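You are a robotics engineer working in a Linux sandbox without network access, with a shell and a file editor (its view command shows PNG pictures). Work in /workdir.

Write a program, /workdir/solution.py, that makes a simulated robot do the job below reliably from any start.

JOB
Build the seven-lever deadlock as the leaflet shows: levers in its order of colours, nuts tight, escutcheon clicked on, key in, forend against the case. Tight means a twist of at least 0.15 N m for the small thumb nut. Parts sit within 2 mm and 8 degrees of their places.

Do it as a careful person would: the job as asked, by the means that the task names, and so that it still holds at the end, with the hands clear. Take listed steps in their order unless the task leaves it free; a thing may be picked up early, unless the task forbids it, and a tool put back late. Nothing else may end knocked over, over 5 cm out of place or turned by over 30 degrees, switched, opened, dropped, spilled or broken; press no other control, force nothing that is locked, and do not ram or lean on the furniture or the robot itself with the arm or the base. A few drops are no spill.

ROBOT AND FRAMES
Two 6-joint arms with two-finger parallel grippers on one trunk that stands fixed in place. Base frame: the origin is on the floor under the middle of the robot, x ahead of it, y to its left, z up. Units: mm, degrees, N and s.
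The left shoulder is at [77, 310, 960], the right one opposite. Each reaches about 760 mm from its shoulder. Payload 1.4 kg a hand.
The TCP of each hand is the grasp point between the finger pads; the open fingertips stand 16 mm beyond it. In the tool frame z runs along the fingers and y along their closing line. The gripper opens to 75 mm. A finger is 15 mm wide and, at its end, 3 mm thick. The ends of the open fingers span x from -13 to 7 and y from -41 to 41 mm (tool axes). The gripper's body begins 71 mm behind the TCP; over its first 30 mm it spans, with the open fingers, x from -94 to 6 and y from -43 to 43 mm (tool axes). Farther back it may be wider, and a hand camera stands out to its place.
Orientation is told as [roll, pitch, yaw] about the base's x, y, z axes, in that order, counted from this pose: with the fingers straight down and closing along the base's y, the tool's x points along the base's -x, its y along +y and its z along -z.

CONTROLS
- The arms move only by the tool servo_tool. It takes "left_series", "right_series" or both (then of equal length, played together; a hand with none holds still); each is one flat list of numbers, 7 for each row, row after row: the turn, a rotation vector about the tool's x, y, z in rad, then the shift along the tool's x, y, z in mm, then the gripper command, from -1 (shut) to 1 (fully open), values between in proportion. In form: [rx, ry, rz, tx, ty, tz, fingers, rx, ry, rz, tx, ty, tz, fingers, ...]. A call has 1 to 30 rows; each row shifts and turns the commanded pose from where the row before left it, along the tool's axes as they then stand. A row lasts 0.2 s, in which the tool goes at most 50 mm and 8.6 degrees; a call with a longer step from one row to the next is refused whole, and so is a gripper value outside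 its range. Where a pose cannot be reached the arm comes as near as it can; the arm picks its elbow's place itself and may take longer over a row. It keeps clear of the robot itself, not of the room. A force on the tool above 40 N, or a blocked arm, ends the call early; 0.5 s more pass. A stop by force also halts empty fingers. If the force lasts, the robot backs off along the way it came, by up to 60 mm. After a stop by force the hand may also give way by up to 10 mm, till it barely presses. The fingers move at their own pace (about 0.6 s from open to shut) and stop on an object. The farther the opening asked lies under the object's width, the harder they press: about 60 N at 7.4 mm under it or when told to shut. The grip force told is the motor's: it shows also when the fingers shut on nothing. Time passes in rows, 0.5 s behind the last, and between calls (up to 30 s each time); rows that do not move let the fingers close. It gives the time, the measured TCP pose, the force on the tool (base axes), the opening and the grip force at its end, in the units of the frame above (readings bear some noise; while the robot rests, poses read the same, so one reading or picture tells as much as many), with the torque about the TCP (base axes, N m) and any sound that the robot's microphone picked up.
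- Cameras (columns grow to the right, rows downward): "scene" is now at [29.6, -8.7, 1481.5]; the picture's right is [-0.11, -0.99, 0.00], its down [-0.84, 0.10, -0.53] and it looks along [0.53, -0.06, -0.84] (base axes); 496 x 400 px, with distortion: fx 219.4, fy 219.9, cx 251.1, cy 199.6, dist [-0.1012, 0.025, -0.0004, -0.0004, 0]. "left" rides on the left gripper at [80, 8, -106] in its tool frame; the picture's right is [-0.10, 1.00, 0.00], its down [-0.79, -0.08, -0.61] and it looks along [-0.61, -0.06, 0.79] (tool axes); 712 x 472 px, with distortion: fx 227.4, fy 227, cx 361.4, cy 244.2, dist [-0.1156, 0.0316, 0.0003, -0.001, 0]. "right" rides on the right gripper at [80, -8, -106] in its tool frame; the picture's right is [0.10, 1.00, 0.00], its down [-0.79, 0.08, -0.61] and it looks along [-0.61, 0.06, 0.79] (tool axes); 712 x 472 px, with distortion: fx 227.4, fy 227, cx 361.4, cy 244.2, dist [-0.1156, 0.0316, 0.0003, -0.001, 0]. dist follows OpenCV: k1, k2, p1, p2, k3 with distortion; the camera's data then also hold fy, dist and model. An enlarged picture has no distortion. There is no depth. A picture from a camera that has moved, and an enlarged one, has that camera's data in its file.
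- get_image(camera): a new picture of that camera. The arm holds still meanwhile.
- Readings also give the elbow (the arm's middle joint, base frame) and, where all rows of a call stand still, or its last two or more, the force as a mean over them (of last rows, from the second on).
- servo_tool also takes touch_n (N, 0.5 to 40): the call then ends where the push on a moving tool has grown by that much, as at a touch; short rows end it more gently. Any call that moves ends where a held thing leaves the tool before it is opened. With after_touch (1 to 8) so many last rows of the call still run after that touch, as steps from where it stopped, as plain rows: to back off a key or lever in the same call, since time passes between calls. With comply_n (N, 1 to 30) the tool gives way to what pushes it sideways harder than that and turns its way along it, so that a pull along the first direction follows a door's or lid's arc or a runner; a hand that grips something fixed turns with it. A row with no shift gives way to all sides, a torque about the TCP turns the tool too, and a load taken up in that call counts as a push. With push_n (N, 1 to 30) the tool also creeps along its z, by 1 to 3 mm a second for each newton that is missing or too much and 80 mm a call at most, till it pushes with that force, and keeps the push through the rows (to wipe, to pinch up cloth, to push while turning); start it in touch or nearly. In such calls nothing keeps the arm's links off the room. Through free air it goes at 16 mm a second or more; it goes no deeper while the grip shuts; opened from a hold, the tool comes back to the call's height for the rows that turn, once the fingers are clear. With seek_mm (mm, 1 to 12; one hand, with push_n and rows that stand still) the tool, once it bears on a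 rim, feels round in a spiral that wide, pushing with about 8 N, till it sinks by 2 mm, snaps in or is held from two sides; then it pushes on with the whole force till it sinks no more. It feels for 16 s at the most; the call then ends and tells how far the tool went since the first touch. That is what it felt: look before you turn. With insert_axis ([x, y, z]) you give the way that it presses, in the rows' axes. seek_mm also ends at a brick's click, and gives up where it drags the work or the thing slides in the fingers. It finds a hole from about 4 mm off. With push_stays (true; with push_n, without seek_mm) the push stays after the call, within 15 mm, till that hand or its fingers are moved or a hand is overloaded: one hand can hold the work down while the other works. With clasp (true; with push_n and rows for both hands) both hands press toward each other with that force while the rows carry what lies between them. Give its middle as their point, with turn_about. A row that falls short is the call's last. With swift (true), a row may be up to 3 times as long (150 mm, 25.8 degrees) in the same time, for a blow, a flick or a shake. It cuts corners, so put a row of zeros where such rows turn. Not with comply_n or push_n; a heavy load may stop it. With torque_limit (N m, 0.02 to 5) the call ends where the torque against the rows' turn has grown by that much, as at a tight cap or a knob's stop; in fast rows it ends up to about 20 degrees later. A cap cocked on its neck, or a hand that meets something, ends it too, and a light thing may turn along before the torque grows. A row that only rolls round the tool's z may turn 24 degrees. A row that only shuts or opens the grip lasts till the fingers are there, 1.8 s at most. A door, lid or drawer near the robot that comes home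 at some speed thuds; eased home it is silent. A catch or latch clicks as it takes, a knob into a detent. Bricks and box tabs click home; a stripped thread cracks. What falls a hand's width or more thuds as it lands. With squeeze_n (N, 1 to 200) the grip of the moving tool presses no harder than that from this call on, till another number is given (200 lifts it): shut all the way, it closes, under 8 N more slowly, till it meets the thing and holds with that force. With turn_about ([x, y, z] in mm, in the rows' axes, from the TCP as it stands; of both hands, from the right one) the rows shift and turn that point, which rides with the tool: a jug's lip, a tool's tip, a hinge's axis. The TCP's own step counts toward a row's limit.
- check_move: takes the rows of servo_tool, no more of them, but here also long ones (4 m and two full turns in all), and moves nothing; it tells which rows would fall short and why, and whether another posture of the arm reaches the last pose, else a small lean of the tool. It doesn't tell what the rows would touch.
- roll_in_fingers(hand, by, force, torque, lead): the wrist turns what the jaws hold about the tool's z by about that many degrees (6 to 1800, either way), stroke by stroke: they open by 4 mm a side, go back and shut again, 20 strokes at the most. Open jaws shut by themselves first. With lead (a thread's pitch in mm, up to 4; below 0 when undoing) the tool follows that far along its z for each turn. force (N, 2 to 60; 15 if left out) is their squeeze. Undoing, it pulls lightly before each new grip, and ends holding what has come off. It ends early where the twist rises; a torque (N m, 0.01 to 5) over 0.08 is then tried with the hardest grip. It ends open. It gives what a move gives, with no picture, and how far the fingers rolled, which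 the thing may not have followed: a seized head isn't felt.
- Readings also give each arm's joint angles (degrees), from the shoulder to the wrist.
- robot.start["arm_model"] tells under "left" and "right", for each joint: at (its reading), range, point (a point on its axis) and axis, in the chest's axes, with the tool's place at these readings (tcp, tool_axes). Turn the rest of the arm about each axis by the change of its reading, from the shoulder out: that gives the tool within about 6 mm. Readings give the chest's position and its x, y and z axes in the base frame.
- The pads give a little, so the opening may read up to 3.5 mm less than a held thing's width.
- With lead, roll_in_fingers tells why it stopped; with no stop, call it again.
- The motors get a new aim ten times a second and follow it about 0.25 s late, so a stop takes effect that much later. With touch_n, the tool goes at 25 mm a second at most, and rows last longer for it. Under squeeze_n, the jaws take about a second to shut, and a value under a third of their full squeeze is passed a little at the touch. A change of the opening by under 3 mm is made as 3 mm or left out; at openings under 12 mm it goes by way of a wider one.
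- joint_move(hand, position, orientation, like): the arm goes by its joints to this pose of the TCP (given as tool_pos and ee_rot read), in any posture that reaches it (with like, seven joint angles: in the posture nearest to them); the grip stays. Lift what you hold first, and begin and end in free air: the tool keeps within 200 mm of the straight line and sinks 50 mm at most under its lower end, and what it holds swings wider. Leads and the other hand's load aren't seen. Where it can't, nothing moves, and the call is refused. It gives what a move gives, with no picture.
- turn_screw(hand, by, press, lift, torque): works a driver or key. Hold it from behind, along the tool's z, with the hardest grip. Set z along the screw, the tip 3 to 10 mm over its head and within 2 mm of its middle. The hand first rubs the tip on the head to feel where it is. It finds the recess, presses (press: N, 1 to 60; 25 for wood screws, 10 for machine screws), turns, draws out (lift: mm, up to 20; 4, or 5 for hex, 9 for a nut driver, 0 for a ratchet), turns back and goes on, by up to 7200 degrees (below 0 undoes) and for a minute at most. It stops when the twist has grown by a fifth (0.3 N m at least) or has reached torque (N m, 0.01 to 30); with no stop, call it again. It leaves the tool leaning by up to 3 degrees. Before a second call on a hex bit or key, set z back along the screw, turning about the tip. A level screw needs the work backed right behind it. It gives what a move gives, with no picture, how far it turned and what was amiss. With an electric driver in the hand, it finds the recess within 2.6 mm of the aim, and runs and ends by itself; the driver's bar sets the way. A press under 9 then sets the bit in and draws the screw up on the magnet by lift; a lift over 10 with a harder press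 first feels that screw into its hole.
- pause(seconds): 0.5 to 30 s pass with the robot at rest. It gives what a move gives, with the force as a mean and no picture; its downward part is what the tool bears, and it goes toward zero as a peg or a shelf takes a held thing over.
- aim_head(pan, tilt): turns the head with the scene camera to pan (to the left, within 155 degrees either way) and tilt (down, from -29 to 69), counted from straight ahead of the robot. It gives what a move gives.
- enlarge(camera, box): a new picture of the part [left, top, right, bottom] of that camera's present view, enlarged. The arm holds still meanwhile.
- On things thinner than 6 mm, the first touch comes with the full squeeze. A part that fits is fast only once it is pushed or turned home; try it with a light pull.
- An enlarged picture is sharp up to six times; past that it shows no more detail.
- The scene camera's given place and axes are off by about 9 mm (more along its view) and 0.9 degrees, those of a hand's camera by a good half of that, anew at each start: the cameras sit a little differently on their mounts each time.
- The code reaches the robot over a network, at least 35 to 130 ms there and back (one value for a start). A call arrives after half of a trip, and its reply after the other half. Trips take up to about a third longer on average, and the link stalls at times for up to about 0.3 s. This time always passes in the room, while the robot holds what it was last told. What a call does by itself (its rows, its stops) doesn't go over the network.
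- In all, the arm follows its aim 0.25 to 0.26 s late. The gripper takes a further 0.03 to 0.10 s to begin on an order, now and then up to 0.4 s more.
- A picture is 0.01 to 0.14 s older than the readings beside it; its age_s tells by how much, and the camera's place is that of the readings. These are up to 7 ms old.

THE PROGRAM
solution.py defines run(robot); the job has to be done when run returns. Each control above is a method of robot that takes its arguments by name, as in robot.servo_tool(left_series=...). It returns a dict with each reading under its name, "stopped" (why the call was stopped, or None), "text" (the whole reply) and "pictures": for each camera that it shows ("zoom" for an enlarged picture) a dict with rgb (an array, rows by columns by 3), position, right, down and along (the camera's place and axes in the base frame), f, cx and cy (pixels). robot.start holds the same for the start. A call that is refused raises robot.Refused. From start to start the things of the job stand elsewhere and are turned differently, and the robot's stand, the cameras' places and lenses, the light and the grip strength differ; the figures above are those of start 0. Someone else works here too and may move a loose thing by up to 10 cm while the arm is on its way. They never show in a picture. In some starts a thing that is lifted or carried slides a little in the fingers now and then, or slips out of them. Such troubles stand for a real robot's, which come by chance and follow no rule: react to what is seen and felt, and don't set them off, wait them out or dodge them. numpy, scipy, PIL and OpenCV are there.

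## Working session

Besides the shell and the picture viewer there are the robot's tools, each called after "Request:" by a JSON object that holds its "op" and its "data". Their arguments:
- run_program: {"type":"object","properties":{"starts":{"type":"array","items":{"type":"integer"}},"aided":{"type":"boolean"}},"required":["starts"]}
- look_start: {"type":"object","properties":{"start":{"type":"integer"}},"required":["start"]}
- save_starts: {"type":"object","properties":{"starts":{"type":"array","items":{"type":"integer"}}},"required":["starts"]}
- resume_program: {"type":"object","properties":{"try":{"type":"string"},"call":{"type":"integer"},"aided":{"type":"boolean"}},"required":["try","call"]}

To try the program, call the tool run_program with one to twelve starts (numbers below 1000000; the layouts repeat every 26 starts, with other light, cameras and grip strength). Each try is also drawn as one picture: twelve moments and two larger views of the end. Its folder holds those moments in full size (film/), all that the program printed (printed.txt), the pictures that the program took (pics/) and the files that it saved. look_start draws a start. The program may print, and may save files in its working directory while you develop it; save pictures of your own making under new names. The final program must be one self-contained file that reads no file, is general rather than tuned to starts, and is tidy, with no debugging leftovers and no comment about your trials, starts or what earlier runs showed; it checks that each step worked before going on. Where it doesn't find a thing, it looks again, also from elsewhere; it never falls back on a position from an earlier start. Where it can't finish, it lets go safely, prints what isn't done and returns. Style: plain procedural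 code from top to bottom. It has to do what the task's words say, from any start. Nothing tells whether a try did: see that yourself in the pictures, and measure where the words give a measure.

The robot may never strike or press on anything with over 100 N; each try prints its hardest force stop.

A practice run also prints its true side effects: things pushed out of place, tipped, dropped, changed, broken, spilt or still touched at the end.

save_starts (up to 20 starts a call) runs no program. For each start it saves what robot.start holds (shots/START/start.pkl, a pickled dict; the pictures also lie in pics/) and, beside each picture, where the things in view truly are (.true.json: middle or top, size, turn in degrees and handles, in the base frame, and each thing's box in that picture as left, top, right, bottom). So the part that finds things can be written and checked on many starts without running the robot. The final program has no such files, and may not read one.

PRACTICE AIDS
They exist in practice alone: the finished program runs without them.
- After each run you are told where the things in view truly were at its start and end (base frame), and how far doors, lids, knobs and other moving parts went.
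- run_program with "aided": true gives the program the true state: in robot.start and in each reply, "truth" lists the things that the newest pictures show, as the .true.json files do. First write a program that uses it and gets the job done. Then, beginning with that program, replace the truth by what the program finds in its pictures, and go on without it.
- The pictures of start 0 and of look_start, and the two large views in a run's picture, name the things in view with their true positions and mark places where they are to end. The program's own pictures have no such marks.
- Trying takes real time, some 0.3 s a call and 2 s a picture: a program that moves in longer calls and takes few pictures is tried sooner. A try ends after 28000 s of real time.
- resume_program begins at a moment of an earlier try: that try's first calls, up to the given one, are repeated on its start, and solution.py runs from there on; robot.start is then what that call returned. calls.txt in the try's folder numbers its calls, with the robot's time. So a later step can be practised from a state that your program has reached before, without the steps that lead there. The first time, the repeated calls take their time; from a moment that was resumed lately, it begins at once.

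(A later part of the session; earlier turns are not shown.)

View /workdir/pics/m.png

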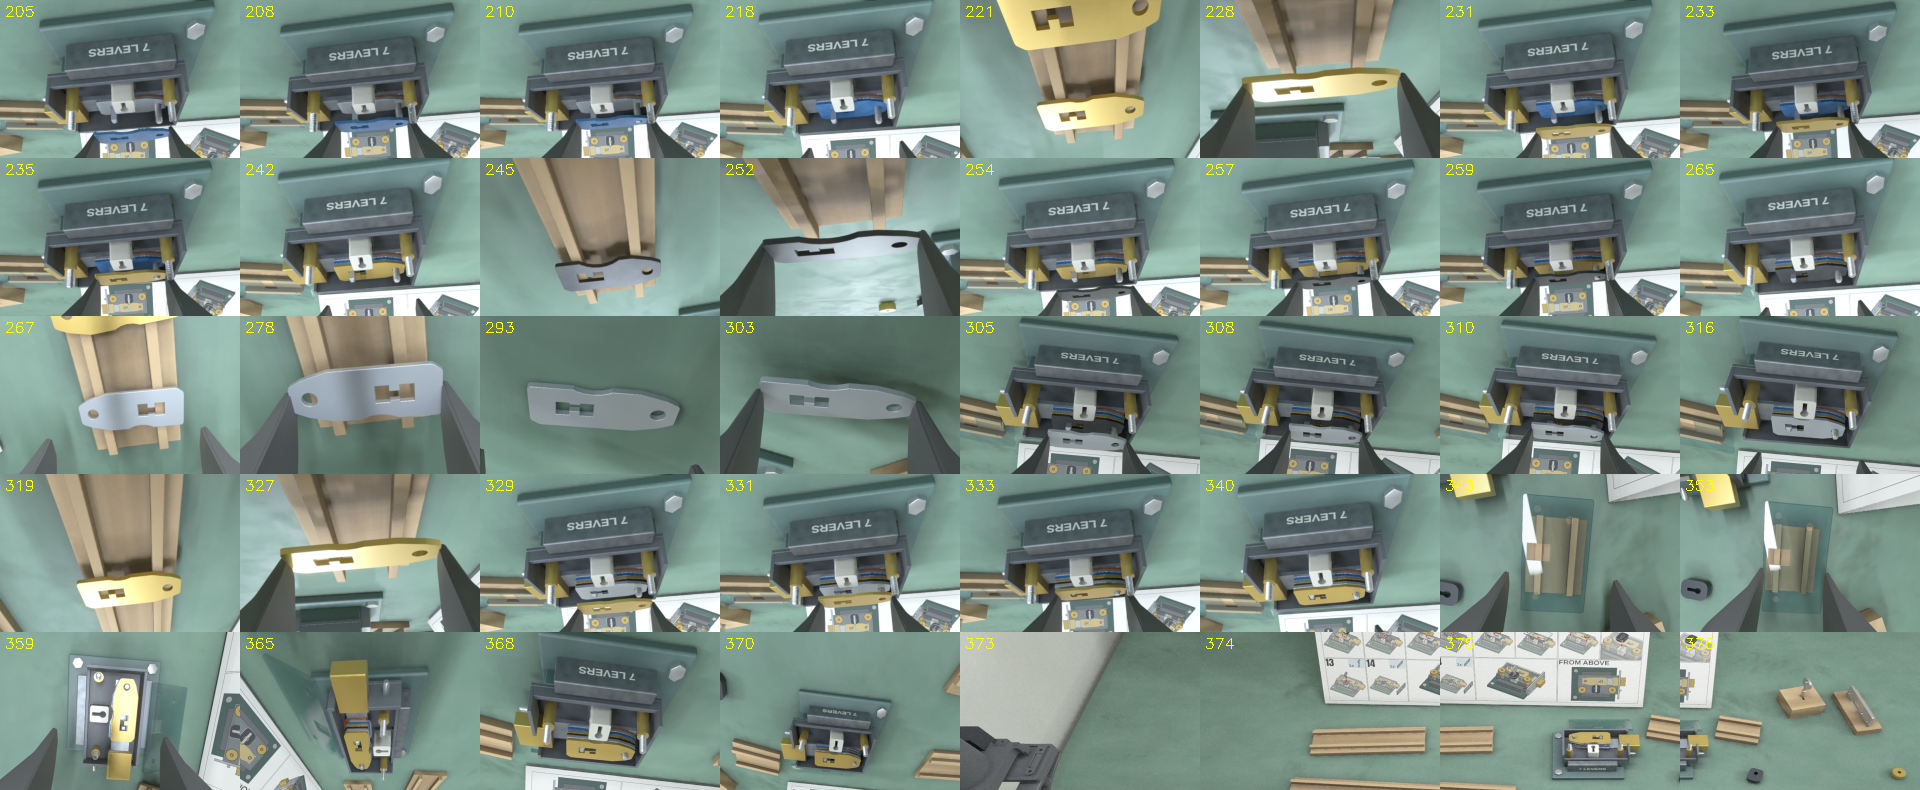

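View /workdir/pics/m2.png

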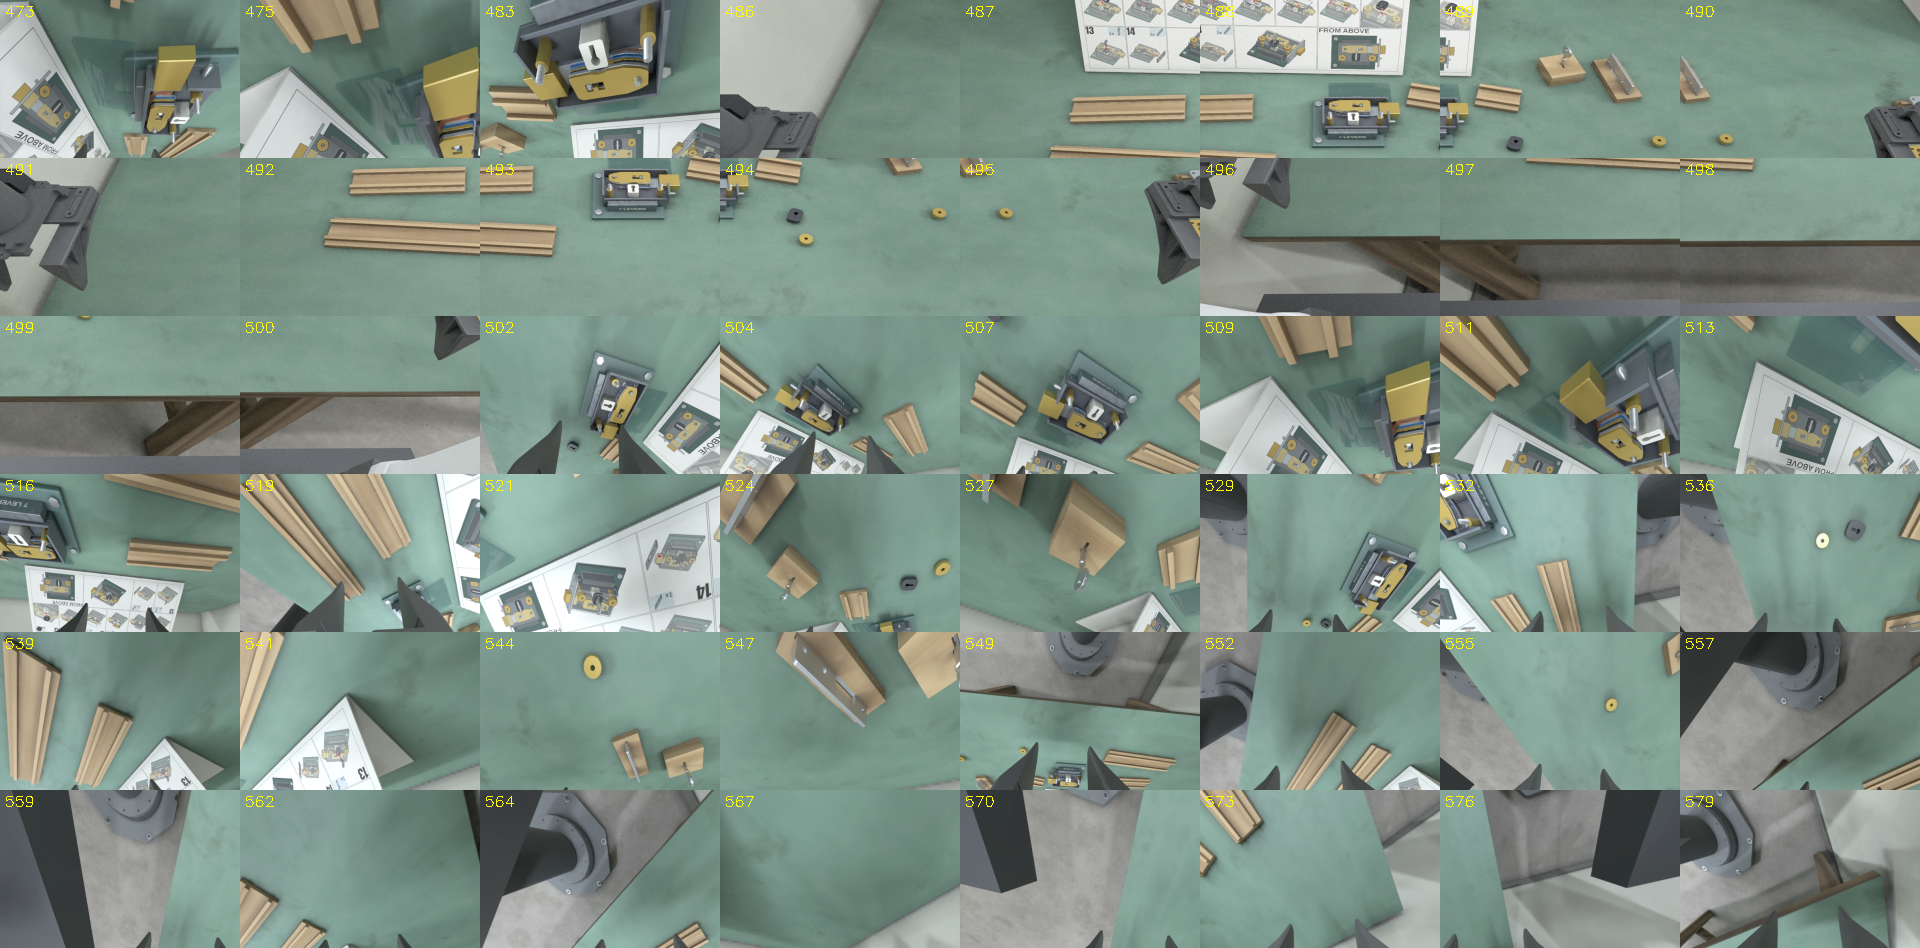

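```bash
cd /workdir; sed -n 1760,2130p solution.py
```

```text
        more += trunk_cost(side, T, opening, close)
        if more < np.inf:
            return cost + more, opening
    return np.inf, 0


def way_in(thing):
    """The direction from a part's seat to where it comes free."""
    return thing.seat[:3, 0 if thing.kind == "forend" else 2]


def release_height(maps, T, width):
    """How far above its seat a part has to be let go for the fingers to have room."""
    return max(-min(hand_room(maps, T, width + spare, "tight") for spare in (0, 3)), 0)


def seat_cost(side, grip, thing, maps):
    """What speaks against seating a thing with that grip, and the seat, turned as is best where it is round."""
    best = (np.inf, thing.seat)
    for yaw in () if not grip.seats else CLOSING["round"] if thing.kind == "nut" else (0,):
        seat = thing.seat @ flat(yaw=yaw)
        T, entry = (shifted(seat @ grip.pose, way_in(thing) * d) for d in (SHORT.get(thing.kind, 0), thing.clear + 4))
        cost = reach_cost(side, (T, entry, shifted(entry, (0, 0, 15)))) + max(-camera_rise(T), 0)
        if cost < best[0] and camera_rise(T) > (-45 if thing.kind == "key" else -9):
            drop = release_height(maps, T, grip.width)
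            tight = max(-hand_room(maps, T, grip.width + 3, "near") - drop, 0)
            if drop < DROP.get(thing.kind, 0.5):
                best = min(best, (cost + 0.8 * drop + 0.1 * min(tight, 20), seat), key=lambda option: option[0])
    return best


def free_spots(thing, top):
    """Places among the kit's things where the bare top has room for a part and a hand, those near the lock and the part first."""
    size = np.linalg.norm(np.ptp(corners(thing.shape, np.eye(4)), axis=0)) / 2
    room = bare_room(top)
    spots = [np.array(p) for p in product(range(240, 620, 30), range(-420, 421, 30)) if cv2.pointPolygonTest(S.ground, p, True) > size / 2]
    spots = [p for p in spots if map_at(room, p[None]) > size + 16]
    spots = sorted(spots, key=lambda p: np.linalg.norm(p - (370, thing.seat[1, 3])) + 0.5 * np.linalg.norm(p - thing.pose[:2, 3]))
    return [flat(*spot, TABLE, yaw) for spot in spots[:12] + spots[12::4] for yaw in range(0, 360, 15)]


def lay_pose(thing, held, width, rest):
    """The pose on a level top, with the hand clear of it, from which a part that is held so settles into that rest; None where there is none."""
    own, axis = thing.shape["quads"].reshape(-1, 3), np.cross((rest @ held)[:3, 2], (0, 0, -1))
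    tips = both_sides(TIP_CORNERS, width + 7)
    falls = thing.kind in ("key", "lever") and not is_squat(thing, rest)
    for angle in () if falls else range(TIPPING.get(thing.kind, 12) + 1):
        P = pose(R=rot(angle * axis / (np.linalg.norm(axis) + 1e-6))) @ rest
        points = apply(P, own)
        P = shifted(P, -np.r_[points[:, :2].min(0) / 2 + points[:, :2].max(0) / 2, points[:, 2].min()])
        if bulk(P @ held, width + 12)[:, 2].min() > 0 and apply(P @ held, tips)[:, 2].min() > (-3.5 if abs((P @ held)[2, 1]) < 0.3 else 0):
            return P
    return None


def lay_cost(side, T, opening, maps):
    """What speaks against laying the held thing down with the hand at T."""
    cost = reach_cost(side, (T, shifted(T @ flat(z=-BACK_OFF), (0, 0, 30))))
    if cost < np.inf and hand_room(maps, shifted(T, (0, 0, 4)), opening, "near") > 0:
        return cost + trunk_cost(side, T @ flat(z=-BACK_OFF), opening)
    return np.inf


def onward_grips(thing, rest, maps):
    """Each hand's best grips on a part that lies in that rest on the top, by which it can be seated or turned nearer to upright."""
    alone = (maps_of([placed(thing.shape, TOP @ rest)]), maps_of([ROBOT]))
    grips = [grip for grip in grips_of(thing, rest, TABLE) if any(openings(grip, TOP @ rest @ grip.pose, alone))]
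    better = [R for R in RESTS[thing.kind] if R[2, 2] > rest[2, 2] + 0.1]
    turns = [[15 * (2 - R[2, 2]) for R in better if lay_pose(thing, grip.pose, grip.width, R) is not None] for grip in grips]
    options = []
    for side in SIGN:
        costs = [(grip.cost + min([seat_cost(side, grip, thing, maps)[0], *turn]), side, grip) for grip, turn in zip(grips, turns)]
        options += [option for option in sorted(costs, key=lambda option: option[0])[:6] if option[0] < np.inf]
    return options


def plan_by_spot(thing, picks, maps):
    """The best of the picks with a pose on the top from which another grip takes the part further; None where there is none."""
    spots, options, now = free_spots(thing, maps[1]["tight"]), [], rest_of(thing)
    for rest in RESTS[thing.kind]:
        gain = rest[2, 2] - now[2, 2]
        lays = [(plan, lay_pose(thing, plan.grip.pose, plan.grip.width, rest)) for plan in picks if gain > -0.1]
        lays = [(plan, P) for plan, P in lays if P is not None][:16]
        onward = onward_grips(thing, rest, maps[1]) if lays else []
        for L in spots if onward else ():
            after = min([cost + pick_cost(side, grip, L @ rest, maps)[0] for cost, side, grip in onward] + [35 if gain > 0.1 else np.inf])
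            for plan, P in lays if after < np.inf else ():
                cost = after - 40 * gain + plan.here + lay_cost(plan.side, L @ P @ plan.grip.pose, plan.opening, maps[1])
                if cost < np.inf:
                    options.append((cost, L @ P, plan))
                    break
    if not options:
        return None
    _, spot, plan = min(options, key=lambda option: option[0])
    plan.spot = spot
    return plan


def plan_for(thing, fine=False):
    """The best grip that takes the thing to its seat, or else to a spot on its way there; None where there is none."""
    wide, rest, picks = 5 if fine else 10, rest_of(thing), []
    maps = [height_maps(without, wide) for without in (None, thing)]
    for side in SIGN:
        for grip in grips_of(thing, rest, (thing.pose @ inv(rest))[2, 3], fine):
            cost, opening = pick_cost(side, grip, thing.pose, maps, fine)
            if cost < np.inf:
                cost += grip.cost + 4 * sum(side == other and gap(grip.pose, G)[1] < 20 for other, G in thing.missed)
                there, seat = seat_cost(side, grip, thing, maps[1])
                picks.append(SimpleNamespace(side=side, grip=grip, opening=opening, seat=seat, spot=None, here=cost, there=there, wide=wide))
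    best = min(picks, key=lambda plan: plan.here + plan.there + (plan.side != S.working), default=None)
    if best and best.there == np.inf:
        best = plan_by_spot(thing, sorted(picks, key=lambda plan: plan.here), maps)
    return best if best or fine else plan_for(thing, True)


def way_out(side, thing):
    """The sideways shift after which the held thing can rise without catching on something taller."""
    maps = height_maps()
    own = apply(thing.pose, surface(thing.shape["quads"], 2.0))
    own[:, 2] = own[:, 2].max()
    if headroom(maps["near"], own) < 0:
        ring = [np.array([np.cos(a), np.sin(a), 0]) for a in np.arange(12) * np.pi / 6]
        for shift in (length * way for length in range(4, 30, 4) for way in ring):
            free = all(headroom(maps["near"], own + shift + 3 * way) > 0 for way in ring[::3])
            if free and hand_room(maps, shifted(hand(side), shift + (0, 0, 3)), S.width, "near") > 0:
                return shift
    return np.zeros(3)


def pick(thing, plan):
    """Takes the thing as planned; False where it is not where the plan has it, or was not caught."""
    side, grip, expected = plan.side, plan.grip, thing.pose
    S.arms[side].opening = plan.opening
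    try:
        travel(side, hover_over(thing.pose @ grip.pose))
    except Stuck:
        thing.missed += [(side, grip.pose)] * 2
        return False
    if not locate(side, thing):
        find_again(thing)
        return False
    mm, degrees = gap(expected, thing.pose)
    maps = [height_maps(without, plan.wide) for without in (None, thing)]
    if mm > 6 or degrees > 8 or pick_cost(side, grip, thing.pose, maps, True)[1] < plan.opening:
        if mm < 6 and degrees < 8:
            thing.missed.append((side, grip.pose))
        return False
    T = thing.pose @ grip.pose
    dip = dip_of(T, plan.opening - grip.width)
    caught = move(side, shifted(T, (0, 0, 14 + dip)), within=2.0) and move(side, shifted(T, (0, 0, dip)), 3, within=1.3)
    if caught:
        if dip > 0.3:
            glide(side, line(side, hand(side), shifted(T, (0, 0, -1)), 2), free=False)
        elif grip.grounded:
            glide(side, line(side, T, shifted(T, (0, 0, -5)), 2), free=False)
            place_hand(side, shifted(hand(side), (0, 0, apply(T, TIP_CORNERS)[:, 2].min() - 0.4 - apply(hand(side), TIP_CORNERS)[:, 2].min())))
        S.in_hand = inv(hand(side)) @ T @ inv(grip.pose)
        S.width = set_jaws(side, 0, SQUEEZE)
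        caught = max(grip.width - 4, 0.8) < S.width < grip.width + 3 + 0.3 * grip.skew
    if not caught:
        thing.missed.append((side, grip.pose))
        set_jaws(side, plan.opening)
        move(side, hover_over(T))
        if len(thing.missed) % 2 == 0:
            find_again(thing)
        return False
    S.in_hand = shifted(S.in_hand, (0, (inv(grip.pose) - S.in_hand)[1, 3], 0))
    if thing.stand is not None:
        S.stands.append(placed(thing.stand, thing.pose))
    S.held, thing.home, thing.stand = thing, thing.pose, None
    aside = way_out(side, thing)
    if aside.any():
        glide(side, line(side, shifted(hand(side), (0, 0, 3)), shifted(hand(side), aside + (0, 0, 3)), 2), free=False)
    move(side, shifted(hand(side), (0, 0, 30 if thing.kind == "key" else 16)), 4)
    if grip.seats and thing.kind not in ON_EDGE:
        find_in_hand([look(side, corners(thing.shape, held_pose(), 10))])
    return True


def let_go(side, maps, most_rise=0.0, back_off=0.0):
    """Takes the load off, rises till the fingers have room, opens them as far as there is room, and lifts the hand clear."""
    start, width = hand(side), S.width + 1.0
    glide(side, [joints(side)] * 2, free=False)
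    wanted, rise = min(-finger_room(maps["tight"], start, width + 3), most_rise), 0.0
    for _ in range(4):
        short = wanted - (hand(side) - start)[2, 3]
        if wanted > 0.3 and short > 0.3:
            rise += short
            glide(side, line(side, hand(side), shifted(start, (0, 0, min(rise, wanted + 4))), 1), free=False)
    T, thing = hand(side), S.held
    thing.pose, S.held = T @ S.in_hand, None
    spare = max(s for s in (3, 5, 8, 12) if s == 3 or min(finger_room(maps["tight"], T, width + d + 1) for d in (s / 2, s)) > -0.3)
    set_jaws(side, width - 0.4 + spare)
    if back_off and tilt_of(T) < 160:
        T = T @ flat(z=-back_off)
        move(side, T, 2)
    move(side, shifted(T, (0, 0, 30)), 4)


def set_down(side, spot=None):
    """Puts the held thing on the bare top, in the given pose or wherever there is room."""
    thing, maps = S.held, height_maps()
    if spot is None:
        lays = [P for P in (lay_pose(thing, inv(S.in_hand), S.width, rest) for rest in RESTS[thing.kind]) if P is not None]
        spots = [L @ lays[0] for L in free_spots(thing, maps["tight"])] if lays else []
        spot = min(spots, key=lambda P: lay_cost(side, P @ inv(S.in_hand), S.width + 12, maps), default=thing.home)
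    T = spot @ inv(S.in_hand)
    T = shifted(T, (0, 0, max(TABLE - apply(T, TIP_CORNERS)[:, 2].min(), 0)))
    travel(side, shifted(T, (0, 0, 15)))
    move(side, shifted(T, (0, 0, 8)), 2, within=1.5)
    for start, end in ((8, 1), (1, -3), (-3, -7), (-7, -11), (-11, -15)):
        glide(side, line(side, shifted(T, (0, 0, start)), shifted(T, (0, 0, end)), 2), free=False)
        if (hand(side) - T)[2, 3] > end + 3.5:
            break
    place_hand(side, shifted(hand(side), (0, 0, (T - hand(side))[2, 3])))
    let_go(side, maps, back_off=BACK_OFF)
    if tilt_of(thing.pose @ inv(rest_of(thing))) > 25 or not is_squat(thing, rest_of(thing)):
        find_again(thing)
    else:
        put_level(thing)


def sweeps(thing, top):
    """Ways for the fingertips that draw a far part nearer, tip one off its side, or drag it toward free room: a cost, the start and the shift."""
    own, normal = apply(thing.pose, surface(thing.shape["quads"], 2.0)), thing.pose[:3, 0 if thing.kind == "key" else 2]
    middle, room = apply(thing.pose, TOPPLES[thing.kind]) if thing.kind in TOPPLES else own.mean(0), bare_room(top)
    level = normal * (1, 1, 0) / (np.linalg.norm(normal[:2]) + 1e-9)
    out = (middle - (80, np.copysign(300, middle[1]), 0)) * (1, 1, 0) / GRIP_REACH
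    if np.linalg.norm(out) > 1:
        behind = middle + out * (((own - middle) @ out).max() + 4)
        ways = [(np.r_[behind[:2], max(own[:, 2].max() - 8, TABLE + 1)], rot((0, 0, yaw)) @ out * -75) for yaw in (0, -20, 20)]
    elif thing.kind in TOPPLES and abs(normal[2]) < 0.85:
        middle[2] = own[:, 2].max() - 17
        ways = [(middle - 27 * way, 48 * way + (0, 0, 20)) for way in (-level, level)[:1 + (thing.kind == "key")]]
    else:
        spots = own[list({np.argmax(own[:, 2] - 0.7 * np.linalg.norm((own - p)[:, :2], axis=1)) for p in (middle, middle_of(thing))})]
        ways = [(spot - (0, 0, 4), length * flat(yaw=yaw)[:3, 0]) for spot, length, yaw in product(spots, (10, 20, 35), range(0, 360, 30))]
    ways = [way for way in ways if min(headroom(top, own + s * way[1]) for s in (0.3, 0.6, 1)) > min(headroom(top, own), 0) - 1.5]
    ways = [way for way in ways if cv2.pointPolygonTest(S.ground, (middle + way[1])[:2], True) > -20 or way[1] @ (TOP[:3, 3] - middle) > 0]
    return [(0.05 * abs(middle[0] + shift[0] - 400) - map_at(room, own + shift).clip(0, 20).mean(), start, shift) for start, shift in ways]


def nudge(thing):
    """Shifts a part that no grip fits with the shut fingers, where they have room for that."""
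    maps, options = height_maps(thing), []
    slants = ((0, 0), (-20, 0), (-40, 0), (36, 0), *product((-38, -58, -64, 58), (-90, 90)))
    for (cost, start, shift), side, yaw, (lean, roll) in product(sweeps(thing, maps["tight"]), SIGN, range(-120, 121, 20), slants):
        T = grip_pose(yaw, lean, *start, roll)
        poses = [shifted(T, s * shift + (0, 0, 4)) for s in (0, 0.3, 0.6, 1)]
        cost += reach_cost(side, (hover_over(T), T, poses[-1])) + max(trunk_cost(side, P, 30) for P in poses) + lean_cost(lean)
        if cost < np.inf and min(hand_room(maps, P, 0, "near") for P in poses) > 0:
            options.append((cost + abs(T[:3, 0] @ shift) / 15, side, T, shift))
    if options:
        _, side, T, shift = min(options, key=lambda option: option[0])
        S.arms[side].opening, expected = 20.0 if abs(T[2, 1]) > 0.5 else 30.0, middle_of(thing)
        travel(side, hover_over(T))
        if locate(side, thing):
            T = shifted(T, middle_of(thing) - expected)
            set_jaws(side, 0)
            move(side, shifted(T, (0, 0, 12)), 4, within=1.5)
            glide(side, line(side, hand(side), T, 2) + line(side, T, shifted(T, shift), 2.5), free=False)
            glide(side, [joints(side)] * 2, free=False)
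            move(side, shifted(hand(side), (0, 0, 30)), 4)
            thing.pose = shifted(thing.pose, shift * (0.7, 0.7, 0))


# ---------------------------------------------------------------- putting parts in
# For each kind: where the fingertips push it home, their opening, the part's axis that they close along, and the force.
PUSHES = {
    "guide": ((0, 0, 22.5), 8, 0, 6),
    "slide": ((8, 0, TAIL), 0, 1, 6),
    "lever": ((-6, 0, LEVER), 0, 1, 6),
    "cover": ((0, 8, COVER), 0, 1, 6),
    "escutcheon": ((0, 0, 12), 11, 0, 30),
    "key": ((0, 0, 70), 0, 1, 5),
    "forend": ((2, 0, 28), 0, 1, 6),
}


def off_seat(thing):
    """How far the held part is from its seat along the way in, and its greatest miss across that way."""
    own = corners(thing.shape, np.eye(4))[:4] * (0.7, 0.7, 1) if thing.kind != "nut" else np.zeros((1, 3))
    miss = apply(held_pose(), own) - apply(thing.seat, own)
    along = miss @ way_in(thing)
    return along.mean(), np.linalg.norm(miss - np.outer(along, way_in(thing)), axis=1).max()


def hand_for(thing, distance):
    """The hand's pose that has the held part so far from its seat."""
    return shifted(thing.seat, way_in(thing) * distance) @ inv(S.in_hand)


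def post_watcher(side):
    """Takes the other hand to where its camera sees the held part from the side, well clear of the hand that holds it."""
    other, maps = "left" if side == "right" else "right", height_maps()
    mount = S.arms[other].mount
    spots = apply(held_pose(), surface(S.held.shape["quads"], 5.0))
    middle, options = spots.mean(0), []
    around = middle + np.mgrid[-50:51:25, -50:51:25, -40:41:20].reshape(3, -1).T
    quads, own = screens({"name": other, "pose": np.eye(4)}, near(middle)), apply(inv(mount), fingers(75)["quads"])
    for x, y, z in product(range(220, 601, 60), middle[1] + SIGN[other] * np.array([280, 340]), TABLE + np.array([140, 200, 260])):
        for aside, lean in product((-30, -15, 0, 15, 30), (-40, -25, -10)):
            T = tool_pose((x, y, z), np.degrees(np.arctan2(middle[1] - y, middle[0] - x)) + aside, lean)
            C = inv(T @ mount)
            _, down, depth = apply(C, middle)
            if down < 0.2 * depth and abs(y) < 520 and reach_cost(other, [T]) + trunk_cost(other, T, 75) < 2:
                if hidden(apply(C, around), own).mean() < 0.03 and hand_room(maps, T, 75, "wide") > 40:
                    a, b = (P[:3, 3] - middle for P in (T @ mount, camera(side)))
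                    shown = 1 - hidden(apply(C, spots), apply(C, quads)).mean()
                    options.append((shown * np.linalg.norm(np.cross(a, b)) / (a @ a), T))
    if options:
        S.arms[other].opening, S.watching = 75.0, other
        go_over(other, max(options, key=lambda option: option[0])[1], 30)


def sight_held():
    """Measures where the hand and its part truly are; False where the pictures do not tell."""
    views = [look_at_lock(side) for side in (S.working, S.watching) if side]
    return bool(views[0] and find_in_hand([view for view in views if view]))


def peck(side, thing, aim, depth):
    """Brings the held part up to its way in, always from the same side, and on to depth before aim; gives the arm's miss."""
    def at(distance):
        return inverse(side, shifted(aim, way_in(thing) * distance) @ inv(S.in_hand))

    start, entry = at(thing.clear + 4.5), at(thing.clear)
    aside = np.where(start - entry < -0.05, -1, 1) * (0.4, 0, 0, 0, 0.3, 1.0)
    goals = [start + aside * s for s in (0, 0.5, 1, 1, 0.5, 0, 0)]
    glide(side, goals + [at(d) for d in np.linspace(thing.clear + 4.5, depth, 8)[1:]], free=False)
    return held_pose()


def feed_in(side, thing, goal):
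    """Tries the held part at its way in till it enters, each time where the tries so far make that likeliest."""
    lead, turn, way = np.zeros(3), 0.0, way_in(thing)
    across = np.delete(thing.seat[:3, :3], 0 if thing.kind == "forend" else 2, 1)
    sight = across.T @ (thing.seat - camera(side))[:3, 3]
    sight /= np.linalg.norm(sight)
    places = np.mgrid[-3:3.1:0.2, -3:3.1:0.2].reshape(2, -1).T
    odds = np.exp(-np.hypot(places @ sight / (0.6 if S.watching else 1.2), places @ (sight[1], -sight[0]) / 0.4))
    unseen, top = 0, height_maps()["tight"]
    for k in range(14 if S.watching else 7):
        if headroom(top, bulk(hand_for(thing, thing.clear - 6), S.width)) < -4:
            return False
        place = thing.seat[:3, 3] + across @ places[odds.argmax()]
        depth = max(thing.clear - 6, goal - 1.5 if goal > 2.5 else -4) if k else thing.clear + 2
        P = peck(side, thing, pose(place + lead, rot(way * turn) @ thing.seat[:3, :3]), depth)
        miss = P[:3, 3] - place
        gain = 0.8 if k < 3 else 0.5
        lead = np.clip(lead - gain * (miss - way * (miss @ way if k else depth)), -6, 6)
        turn = np.clip(turn - gain * rotvec(P[:3, :3] @ thing.seat[:3, :3].T) @ way, -3, 3)
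        unseen = 0 if sight_held() else unseen + 1
        distance, miss = off_seat(thing)
        if unseen == 3 or miss > 12:
            return False
        if k and distance < thing.clear - 1.4 and miss < 4:
            return True
        if k and distance > thing.clear + 1.2:
            lead -= way
        elif k:
            stalled = across.T @ (held_pose() - thing.seat)[:3, 3]
            odds *= 1 - 0.85 * np.exp(-((places - stalled) ** 2).sum(1) / (0.4 if thing.kind == "escutcheon" else 0.7))
            odds *= np.exp(0.3 / k ** 2 * (thing.clear - distance) * (places @ sight))
    return False


def wiggle(side, thing, start, end, radius):
    """Takes the held part from start to end along its way in, circling and twisting a little so that it finds its fit."""
    rows = 28 if radius else 6
    across = np.delete(thing.seat[:3, :3], 0 if thing.kind == "forend" else 2, 1)
```

```bash
cd /workdir; sed -n 2130,2524p solution.py
```

```text
    across = np.delete(thing.seat[:3, :3], 0 if thing.kind == "forend" else 2, 1)
    stop = thing.seat[:3, 0] * 3.0 * (thing.kind == "slide")
    goals = []
    for k in range(1, rows + 1):
        size = radius * min(k / 22, (rows - k) / 3, 1)
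        centre = thing.seat[:3, 3] + stop + way_in(thing) * (start + (end - start) * min(k / 5, 1))
        P = pose(centre + size * across @ (np.cos(k * 0.9), np.sin(k * 0.9)), rot(way_in(thing) * 0.6 * size * np.sin(k * 0.55)) @ thing.seat[:3, :3])
        goals.append(inverse(side, P @ inv(S.in_hand)))
    return glide(side, goals, free=False)


def sink(side, thing, goal):
    """Lowers the held part under a light push till it is no farther than goal from its seat; False where it sticks."""
    stalls, after = 0, off_seat(thing)[0]
    while after > goal + 1.2:
        if stalls and after < goal + (3.5 if thing.kind == "lever" else 2):
            break
        if stalls == 3:
            return False
        before = after
        wiggle(side, thing, before, max(before - 9, goal - (1 if thing.kind in SHORT else 4)), (0, 3, 6)[stalls])
        after = off_seat(thing)[0]
        stalls = 0 if after < before - 4 else stalls + 1
    return True


def press(side, force, point):
    """Leans on what the hand touches at the point with a force (N), then eases off."""
    start, load = hand(side), load_angles(side, force, point)
    goal = inverse(side, shifted(start, 3 * force / np.linalg.norm(force)))
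    if glide(side, [goal] * 20, False, np.outer(np.r_[np.linspace(0, 1, 17), 1, 1, 1], load)):
        glide(side, [goal] * 8, False, np.outer(1 - eased(8), load))


def push_home(thing, distance, harder=0.0):
    """Pushes a part that is so far from its seat home with the fingertips; gives the hand that did it."""
    spot, opening, axis, force = PUSHES[thing.kind]
    way = -way_in(thing)
    point = apply(thing.seat, spot) - distance * way
    maps, options = height_maps(thing), []
    for side in SIGN:
        for yaw in yaw_of(thing.seat) + np.arange(0, 360, 15):
            for lean in LEANS:
                T = tool_pose((0, 0, 0), yaw, lean)
                tips = apply(T, both_sides(FINGER_POINTS, opening))
                tips = tips[tips[:, 2] < tips[:, 2].min() + 14]
                first = tips[tips @ way > (tips @ way).max() - 0.3].mean(0)
                T = shifted(T, point - first - 6 * way)
                end = shifted(T, way * (distance + 6))
                cost = reach_cost(side, (T, shifted(T, (0, 0, 25)), end))
                if cost < np.inf and first[2] < tips[:, 2].min() + 5 and min(hand_room(maps, P, opening, "tight") for P in (T, end)) > -0.5:
                    askew = np.linalg.norm(np.cross(T[:3, 1], thing.seat[:3, axis]))
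                    options.append((cost + lean_cost(lean) + 3 * askew + 2 * (side != S.working), side, T))
    if not options:
        raise Stuck(f"no fingertip reaches the {thing.kind} to push it home")
    _, side, T = min(options, key=lambda option: option[0])
    S.arms[side].opening = float(opening)
    travel(side, shifted(T, (0, 0, 20)))
    look_at_lock(side)
    move(side, T, 4, within=1.2)
    glide(side, line(side, T, shifted(T, way * (distance + 6)), 1.5), free=False)
    press(side, (force + harder) * way, point)
    move(side, T, 3)
    move(side, shifted(T, (0, 0, 30)), 5)
    return side


def lever_missing(view, lever):
    """Whether the topmost lever on the pivot lies below this one's seat, or has the colour of the one before it."""
    seat, hide = inv(view["pose"]) @ lever.seat, screens(view, [t for t in near(lever.seat[:3, 3]) if t.kind != "lever"])
    fits = [refine(view, lever.shape, T, T, (0.2, 0.2, 2, 0.3, 0.3, 3), hide, (4, 2.5, 1.5, 1)) for T in (seat, seat @ flat(z=-LEVER))]
    before = max((t for t in of_kind("lever") if t.built), key=lambda t: t.pose[2, 3], default=lever)
    own, other = colour_gaps([face_colour(view, seat, LEVER_SPOTS)], [lever.colour, before.colour])[0]
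    return (inv(seat) @ max(fits, key=lambda fit: fit[1])[0])[2, 3] < -1.5 or own > other + 0.15


def measure_seated(side, thing):
    """Looks at a part in the lock; gives its pose in its seat's frame, or None where it does not show there."""
    set_jaws(side, 75)
    view = look_at_lock(side, thing)
    if view is None:
        return None
    guess, hide = inv(view["pose"]) @ thing.seat, screens(view, near(thing.seat[:3, 3], thing))
    starts = [guess @ pose(inv(thing.seat)[:3, :3] @ way_in(thing) * d) for d in np.arange(0, thing.clear + 3, 2.5)]
    starts += [guess @ pose(R=rot((*tilt, 0))) for tilt in product((-2, 0, 2), repeat=2) if thing.kind == "key"]
    fits = [refine(view, looks(thing), T, T, (2, 2, 2, 1, 1, 1.5), hide, (4, 2.5, 1.5, 1)) for T in starts]
    T, score = max(fits, key=lambda fit: fit[1] + 0.05 * (fit is fits[0]))
    found = inv(guess) @ T
    if score < (0.33 if thing.kind in ("cover", "key") else 0.44):
        return None
    if thing.kind == "lever" and found[2, 3] < 0 and lever_missing(view, thing):
        return None
    if thing.kind == "cover" and own_share(view, looks(thing), T, hide, known_marks(view, thing)) < 0.6 * score:
        return None
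    return found


def look_again(thing):
    """Measures a part in the lock from other sides; gives the hand and what measure_seated gives."""
    maps, tried = height_maps(), [joints(S.working)]
    options = [(side, q) for side in SIGN for q in viewpoints(side, thing.seat[:3, 3], maps, 85)]
    for _ in range(min(2, len(options))):
        side, q = max(options, key=lambda option: min(abs(option[1][5] - seen[5]) for seen in tried) + 100 * (option[0] == S.working))
        tried.append(q)
        travel(side, forward(side, q))
        found = measure_seated(side, thing)
        if found is not None:
            return side, found
    return S.working, None


def see_home(side, thing, clicks):
    """Checks that a part that was let go sits in its place, and pushes it where it does not; False where it has to be taken again."""
    for pushes in range(4):
        found = measure_seated(side, thing)
        if found is None:
            side, found = look_again(thing)
        if found is None:
            find_again(thing)
            return False
        thing.pose, thing.perched = thing.seat @ found, True
        high = (thing.pose - thing.seat)[:3, 3] @ way_in(thing)
        aside = np.linalg.norm((thing.pose - thing.seat)[:3, 3] - high * way_in(thing))
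        fast = thing.kind != "escutcheon" or S.clicks > clicks and pushes > 0
        if thing.kind == "nut":
            return high < 10 and aside < 3
        if aside > 3 or pushes == 3:
            break
        if high < 1.7 and gap(thing.pose, thing.seat)[1] < 4.5 and fast:
            return True
        side = push_home(thing, max(high, 0), 3 * pushes)
    return aside < 3 and high < 2.4 and fast


def stand_up(key):
    """Sets a key that leans into the keyhole's slot upright, with a light grip on its bow."""
    for _ in range(3):
        found = measure_seated(S.watching, key) if S.watching else None
        if found is None:
            found = look_again(key)[1]
        lean = 0.0 if found is None else rotvec(found[:3, :3])[0]
        plan = plan_for(key) if lean > 1.3 else None
        if plan is None:
            return
        side, T = plan.side, key.seat @ plan.grip.pose
        tipped = key.seat @ pose(R=rot((lean, 0, 0))) @ inv(key.seat)
        S.arms[side].opening = plan.opening
        travel(side, hover_over(T))
        if look_at_lock(side) and move(side, tipped @ T, 3, within=1.3):
            set_jaws(side, 0, 12)
            glide(side, line(side, hand(side), inv(tipped) @ hand(side), 0.5), free=False)
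            set_jaws(side, plan.opening)
        move(side, hover_over(T), 4)


def put_in(side, thing, width):
    """Takes the held part to its seat and lets it go there; False where it does not go in."""
    maps = height_maps()
    travel(side, shifted(hand_for(thing, thing.clear + 4), (0, 0, 6)))
    for attempt in range(4 if thing.kind in ON_EDGE else 3):
        if not S.watching and (attempt or thing.kind in ("escutcheon", *ON_EDGE)):
            post_watcher(side)
        sight_held()
        goal = 5.0 if thing.kind == "nut" else SHORT.get(thing.kind) or release_height(maps, hand_for(thing, 0), width)
        if feed_in(side, thing, goal) and sink(side, thing, goal):
            let_go(side, maps, thing.clear - 2.8 - off_seat(thing)[0], BACK_OFF * (thing.kind == "key" and width > 5))
            return True
        move(side, shifted(hand(side), way_in(thing) * (thing.clear + 5 - off_seat(thing)[0])), 3)
    return False


def after_slip(side, thing):
    """Takes the empty hand clear; True where the part fell right at its seat, else it is looked for."""
    thing.pose, S.held = held_pose(), None
    print(f"The {thing.kind} slipped out of the fingers.")
    glide(side, [joints(side)], free=False)
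    set_jaws(side, S.width + 4)
    move(side, shifted(hand(side), (0, 0, 35)), 4)
    if np.linalg.norm((thing.pose - thing.seat)[:2, 3]) < (12 if thing.kind == "forend" else 5):
        return True
    find_again(thing)
    return False


def install(thing):
    """Fetches a part and puts it in, by way of the bare top where it has to be turned over or taken anew."""
    failures = nudges = 0
    for _ in range(24):
        plan = plan_for(thing)
        if plan is None:
            nudges += 1
            if nudges > 5:
                raise Stuck(f"no hand can take the {thing.kind} to its place")
            if thing.stand is None:
                nudge(thing)
            find_again(thing)
            continue
        side, clicks = plan.side, S.clicks
        try:
            if not pick(thing, plan):
                continue
            if plan.spot is not None:
                set_down(side, plan.spot)
                continue
            thing.seat = plan.seat
            if not put_in(side, thing, plan.grip.width):
                failures += 1
                if failures == 3:
                    raise Stuck(f"the {thing.kind} does not go in")
                set_down(side)
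                continue
            if thing.kind in SHORT:
                side = push_home(thing, SHORT[thing.kind])
        except Slipped:
            if not after_slip(side, thing):
                continue
        if see_home(side, thing, clicks):
            if thing.kind == "key":
                stand_up(thing)
            thing.pose, thing.built = shifted(thing.seat, (0, 0, 5.0 * (thing.kind == "nut"))), True
            return
    raise Stuck(f"the {thing.kind} cannot be taken")


# ---------------------------------------------------------------- the nuts
STROKE_STEP = 7.5


def stroke_for(nut):
    """The arm, and the poses of its best clockwise stroke round a nut at its seat."""
    maps, best = height_maps(nut), (-np.inf, None, None)
    for side in SIGN:
        for lean in LEANS:
            poses = [pose(nut.seat[:3, 3]) @ grip_pose(yaw, lean, 0, 0, 3) for yaw in np.arange(180, -181, -STROKE_STEP)]
            costs = [reach_cost(side, (T, shifted(T, (0, 0, 20)))) if hand_room(maps, T, 36, "near") > 1 else np.inf for T in poses]
            for count in range(4, 26):
                for k in range(len(poses) - count + 1):
                    worth = count - 3 * max(costs[k:k + count]) - 2 * lean_cost(lean) + 3 * (side == S.working)
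                    if worth > best[0]:
                        best = (worth, side, poses[k:k + count])
    if best[1] is None:
        raise Stuck("no hand can turn the nut")
    return best[1:]


def nut_height(side, nut):
    """Measures how far a nut on its stud stands above its seat."""
    view = look_at_lock(side)
    if view:
        starts = [inv(view["pose"]) @ shifted(nut.seat, (0, 0, z)) for z in np.arange(0, 12, 1.5)]
        hide = screens(view, of_kind("escutcheon"))
        fits = [refine(view, nut.shape, T, T, (0.3, 0.3, 0.01, 0.5, 0.5, 1.5), hide, (3, 2, 1.5, 1)) for T in starts]
        T = max(fits, key=lambda fit: fit[1])[0]
        nut.pose = flat(*nut.seat[:2, 3], (view["pose"] @ T)[2, 3])
    return nut.pose[2, 3] - nut.seat[2, 3]


def run_down(side, nut, stroke):
    """Turns a nut down with a grip so light that it slips when the nut seats; False where the nut does not get there."""
    span = STROKE_STEP * (len(stroke) - 1)
    heights, spare, patience = [], 850.0, int(1800 / span)
    while spare > 0:
        heights.append(nut_height(side, nut))
        height = np.median(heights[-3:])
        if height < 1.5:
            spare -= span
        elif len(heights) > patience + 2 and np.median(heights[-patience - 3:-patience]) - height < 0.8:
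            return False
        poses = [shifted(T, (0, 0, max(height - 0.5, 0))) for T in stroke]
        move(side, poses[0], 3, within=2.0)
        set_jaws(side, 0, 12)
        glide(side, [inverse(side, shifted(T, (0, 0, -2))) for T in poses], free=False)
        set_jaws(side, 36)
        glide(side, [inverse(side, T) for T in poses[::-1]])
    return True


def nip_up(side, nut, stroke):
    """Turns a seated nut on with the hardest grip, till it holds the wrist back through a quarter turn, or for a whole turn."""
    centre, span = pose(nut.seat[:3, 3]), min(STROKE_STEP * (len(stroke) - 1), 45)
    held_back = 0.0
    for _ in range(int(540 / span)):
        look_at_lock(side)
        move(side, stroke[0], 3, within=1.0)
        set_jaws(side, 0)
        start = hand(side)
        arc = [inverse(side, centre @ flat(yaw=-a) @ inv(centre) @ start) for a in np.linspace(0, span, 16)]
        glide(side, arc, free=False)
        lag, twist = span + yaw_of(hand(side) @ inv(start)), S.now[side + "_moment"][2]
        held_back += span * (S.now[side + "_opening"] > 17) * (1 if lag > 0.7 or twist > 0.15 else 0.25)
        glide(side, [joints(side)] * 2, free=False)
        set_jaws(side, 36)
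        if held_back >= 90:
            return True
        glide(side, arc[::-3])
    return False


def tighten(nut):
    side, stroke = stroke_for(nut)
    S.arms[side].opening = 36.0
    travel(side, shifted(stroke[0], (0, 0, 22)))
    tight = run_down(side, nut, stroke) and nip_up(side, nut, stroke)
    move(side, shifted(hand(side), (0, 0, 25)), 5)
    if not tight:
        raise Stuck("a nut does not come tight")


# ---------------------------------------------------------------- the job


def begin(robot):
    S.robot, S.now = robot, dict(robot.start)
    S.things, S.stands, S.clicks = [], [], 0
    S.held = S.in_hand = S.working = S.watching = None
    pictures = robot.start["pictures"]
    S.lenses = {name: {"f": p["f"], "cx": p["cx"], "cy": p["cy"], "dist": p["dist"], "size": np.array(p["rgb"].shape[1::-1], float)}
                for name, p in pictures.items()}
    S.arms = {side: SimpleNamespace(offset=np.zeros(6), usual=np.zeros(6), sag=np.zeros(6), way=np.zeros(6), opening=75.0, lost=False,
                                    mount=inv(read_pose(S.now, side)) @ camera_pose(pictures[side])) for side in SIGN}
    for side in SIGN:
        anchor(side)
    for side in sorted(SIGN, key=lambda side: -S.now[side + "_tool_pos"][1] * SIGN[side]):
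        S.working = side
        park()


def prepare():
    """Reads the leaflet, finds all things and learns the errors of the arms and cameras."""
    for pan, tilt in ((0, 56), (0, 48), (12, 52), (-12, 52)):
        command("aim_head", pan=pan, tilt=tilt)
        S.head, S.things = camera_pose(command("get_image", camera="scene")["pictures"]["scene"]), []
        S.colours = read_leaflet()
        view = survey()
        if S.colours and of_kind("case"):
            break
    else:
        raise Stuck("the leaflet or the case is nowhere to be seen")
    for side, sign in SIGN.items():
        places = [(110, -60 * sign, 0), (50, -160 * sign, 30)]
        while not find_fingers(side):
            if not places:
                raise Stuck(f"the {side} hand's camera does not show the fingers")
            travel(side, shifted(PARK[side], places.pop()), 35)
    calibrate()
    find_missing()
    S.ground = cv2.convexHull(np.float32(np.concatenate([corners(looks(t), t.pose)[:, :2] for t in S.things])))
    for lever in of_kind("lever"):
        lever.colour = lever_colour({**view, "pose": S.head}, lever)


def build_order():
    """The parts in the leaflet's order, each with its seat in the lock's frame and how far from the seat it comes free."""
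    levers = of_kind("lever")
    order = linear_sum_assignment(colour_gaps(S.colours, [lever.colour for lever in levers]))[1]
    steps = [(of_kind("guide")[0], flat(*POCKET, FLOOR), 3.0), (of_kind("slide")[0], flat(13.5, PIVOT[1], FLOOR), PIVOT_TOP - FLOOR)]
    for k, i in enumerate(order):
        z = FLOOR + TAIL + k * LEVER
        steps.append((levers[i], flat(PIVOT[0] + 23, PIVOT[1], z), PIVOT_TOP - z))
    steps.append((of_kind("cover")[0], flat(z=RIM), STUD_TOP - RIM))
    steps += [(nut, flat(*stud, RIM + COVER), STUD_TOP - RIM - COVER) for nut, stud in zip(of_kind("nut"), STUDS)]
    steps.append((of_kind("escutcheon")[0], flat(POCKET[0], POCKET[1] + 0.3, RIM + COVER - 4), 4.1))
    steps.append((of_kind("key")[0], flat(POCKET[0], POCKET[1] + 3.45, FLOOR), RIM + COVER + 8 - FLOOR))
    steps.append((of_kind("forend")[0], flat(52, 0, 18.1), 17.0))
    for thing, seat, clear in steps:
        thing.seat, thing.clear = of_kind("case")[0].pose @ seat, clear
    return [thing for thing, _, _ in steps]


def give_up(why, undone):
    """Tells what is not done, lays down what is held and takes the hands away."""
    print(f"Stopped: {why}. Not done: {undone}.")
    try:
        if S.held:
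            set_down(S.working)
        park()
    except Exception as more:
        print(f"The hands could not be taken clear: {more}.")


def run(robot):
    to_do = None
    try:
        begin(robot)
        prepare()
        to_do = build_order()
        while to_do:
            install(to_do[0])
            if to_do[0].kind == "nut":
                tighten(to_do[0])
            to_do.pop(0)
        park()
        print("The deadlock is built.")
    except Exception as why:
        give_up(why, "the whole job" if to_do is None else ", ".join(thing.kind for thing in to_do) or "taking the hands clear")
```

```bash
cd /workdir; ls -t /tmp/w | head -20; for f in $(ls -t /tmp/w/*.py | head -4); do echo "== $f"; cat $f | head -60; done; ls -t dev | head -20; ls runs/087*; cat runs/087*/solution.py | head -60
```

```text
cv.py
lv.py
mos.py
pr.py
a.txt
b.txt
kl.py
log.txt
r133.py
lf.py
pl.py
nc.py
r132.py
n139.py
camerr.py
gc.py
n50.py
lv2.pkl
lv2.py
c108b.py
== /tmp/w/cv.py
import sys,pickle,glob,re,time,json; sys.path.insert(0,'/workdir/dev')
import full as F; from full import *
F.note=lambda *a:None
np.set_printoptions(precision=0,suppress=True)
n=re.findall(r'^(\d+) .*CHECKPOINT lever',open('/workdir/runs/077_start144/log.txt').read(),re.M)[-1]
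vars(S).update(pickle.load(open(f'/workdir/runs/077_start144/cp_{n}.pkl','rb'))[0])
t=of_kind('cover')[0]; S.stands.append(placed(t.stand,t.pose)); t.stand=None; t.sure=True; S.working=None
fs=iter(range(350,365))
def enlarge(*a):
    f=f'/workdir/runs/086_start196/pics/{next(fs)}_zoom.png'; p=json.load(open(f[:-3]+'json')); p['rgb']=cv2.imread(f)[...,::-1]; return p
F.enlarge=enlarge; F.command=lambda *a,**k:{'pictures':{'zoom':enlarge()}}
v=top_view(); case=of_kind('case')[0]; T,s=search(v,lock_shape(),inv(v['pose'])@case.pose,30,3,(.3,.3,2,8,8,3),None); print(s,(v['pose']@T-case.pose)[:3,3]); v['pose']=case.pose@inv(T)
for name in ('new','old'):
    if name=='old': S.stands=[s if len(s['ends']) else {**s,'ends':STANDS['key'][1]['ends'],'sides':STANDS['key'][1]['sides']} for s in S.stands]
    print(name,[(round(f.score,2),f.pose[:3,3]) for f in lying_fits(v,t,TOP[:3,3],TOP_HALF,TILTS[:1],[t.pose])[:5]],flush=True)
== /tmp/w/lv.py
import sys,pickle,glob,re,time; sys.path.insert(0,'/workdir/dev')
import full as F; from full import *
F.note=lambda *a:None
np.set_printoptions(precision=1,suppress=True)
n=re.findall(r'^(\d+) .*CHECKPOINT lever',open('/workdir/runs/077_start147/log.txt').read(),re.M)[1]
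vars(S).update(pickle.load(open(f'/workdir/runs/077_start147/cp_{n}.pkl','rb'))[0])
t=[t for t in S.order if not t.built][0]; print(t.pose[:3,3]); S.stands.append(placed(t.stand,t.pose)); t.stand=None
t.perched=t.sure=True
for z in (749.7,748.5):
  t.pose=flat(465,205,z,-137)
  maps=[height_maps(w,5) for w in(None,t)]
  for x in ():
    out=[]
    for spare in (9,6,4):
        best=(-99,)
        for side,yaw,lean in product(SIGN,(0,180),range(-58,33,6)):
            T=t.pose@grip_pose(yaw,lean,x,0,.6)
            if reach_cost(side,(T,hover_over(T)),True)<np.inf: best=max(best,(round(float(hand_room(maps[0],T,24+spare,'near')),1),round(float(hand_room(maps[1],T,24+spare,'near')),1),round(float(hand_room(maps[1],T,24+spare,'tight')),1),side[0],yaw,lean))
        out.append(best)
    print(z,x,out)
  t0=time.time(); p=plan_for(t); print('plan',p and (p.side,p.grip.pose[:3,3],p.opening,p.spot is not None),time.time()-t0)
== /tmp/w/mos.py
import cv2,numpy as np,glob,sys,json
run,a,b,cols,w,out=sys.argv[1],int(sys.argv[2]),int(sys.argv[3]),int(sys.argv[4]),int(sys.argv[5]),sys.argv[6]
fs=sorted(glob.glob(f'/workdir/runs/{run}/pics/*_zoom.png'),key=lambda f:int(f.split('/')[-1].split('_')[0]))[a:b or None]
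ims=[]
for f in fs:
    im=cv2.resize((255*(cv2.imread(f)/255.)**.7).astype(np.uint8),(w,int(w*.66)),interpolation=cv2.INTER_AREA); cv2.putText(im,f.split('/')[-1][:3],(4,16),0,.5,(0,255,255),1); ims.append(im)
ims+=[0*ims[0]]*(-len(ims)%cols)
cv2.imwrite(out,np.vstack([np.hstack(ims[i:i+cols]) for i in range(0,len(ims),cols)]))
== /tmp/w/pr.py
import sys,pickle,glob,re; sys.path.insert(0,'/workdir/dev')
import full as F; from full import *
class Got(Exception): pass
def note(*a):
    if a[0]=='push': raise Got(a[1],round(yaw_of(a[2]@pose(R=FINGERS_DOWN))),round(180-tilt_of(a[2])),round(reach_cost(a[1],[a[2]]),1),(inv(key.seat)@a[2])[:3,3].round(1))
F.note=note
for r in sorted(glob.glob('/workdir/runs/0[67]*_start*/log.txt')):
    m=re.search(r'^(\d+) .*CHECKPOINT key',open(r).read(),re.M)
    if not m: continue
    try: d=pickle.load(open(r[:-7]+f'cp_{m[1]}.pkl','rb'))[0]
    except Exception as e: continue
    vars(S).update(d); key=of_kind('key')[0]; c=tuple((of_kind('case')[0].pose[:2,3]/50+(.3,.1)).round()*50-(15,5))
    seen=globals().setdefault('seen',set())
    if c in seen: continue
    seen.add(c)
    try: push(key,key.seat[:3,1],2.5,BOW_EDGE,0,1,.3)
    except Exception as e: print(r[14:-8],m[1],[int(x) for x in c],repr(e),len([q for s in SIGN for q in viewpoints(s,key.seat[:3,3],height_maps(),85)]),flush=True)
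final_088.py
full.py
__pycache__
look.py
grasp.py
e.py
bak86
final_086.py
fit.py
bak79
final_079.py
final_078.py
crop.py
harness.py
parts.py
plan.py
bak74
build.py
see.py
bak67
calls.txt
film
film.png
glide.txt
log.txt
pics
printed.txt
solution.py
v
import sys; sys.path.insert(0,'/workdir/dev')
from harness import *
def r(robot):
    F.begin(robot); F.prepare(); order=F.build_order(); sites=F.GRIPS['lever']
    for k,t in enumerate([order[i] for i in (2,4,6)]):
        F.GRIPS['lever']=[sites[5 if k==2 else 4]]; keep=F.seat_cost; F.seat_cost=lambda *a:(0,t.seat)
        for _ in range(3):
            plan=F.plan_for(t); note('plan',t,plan.side,plan.grip.pose)
            if F.pick(t,plan): F.set_down(plan.side,t.home) if False else F.set_down(plan.side); note('EXPECT',t.pose); break
    F.park()
run=guard(r)
```

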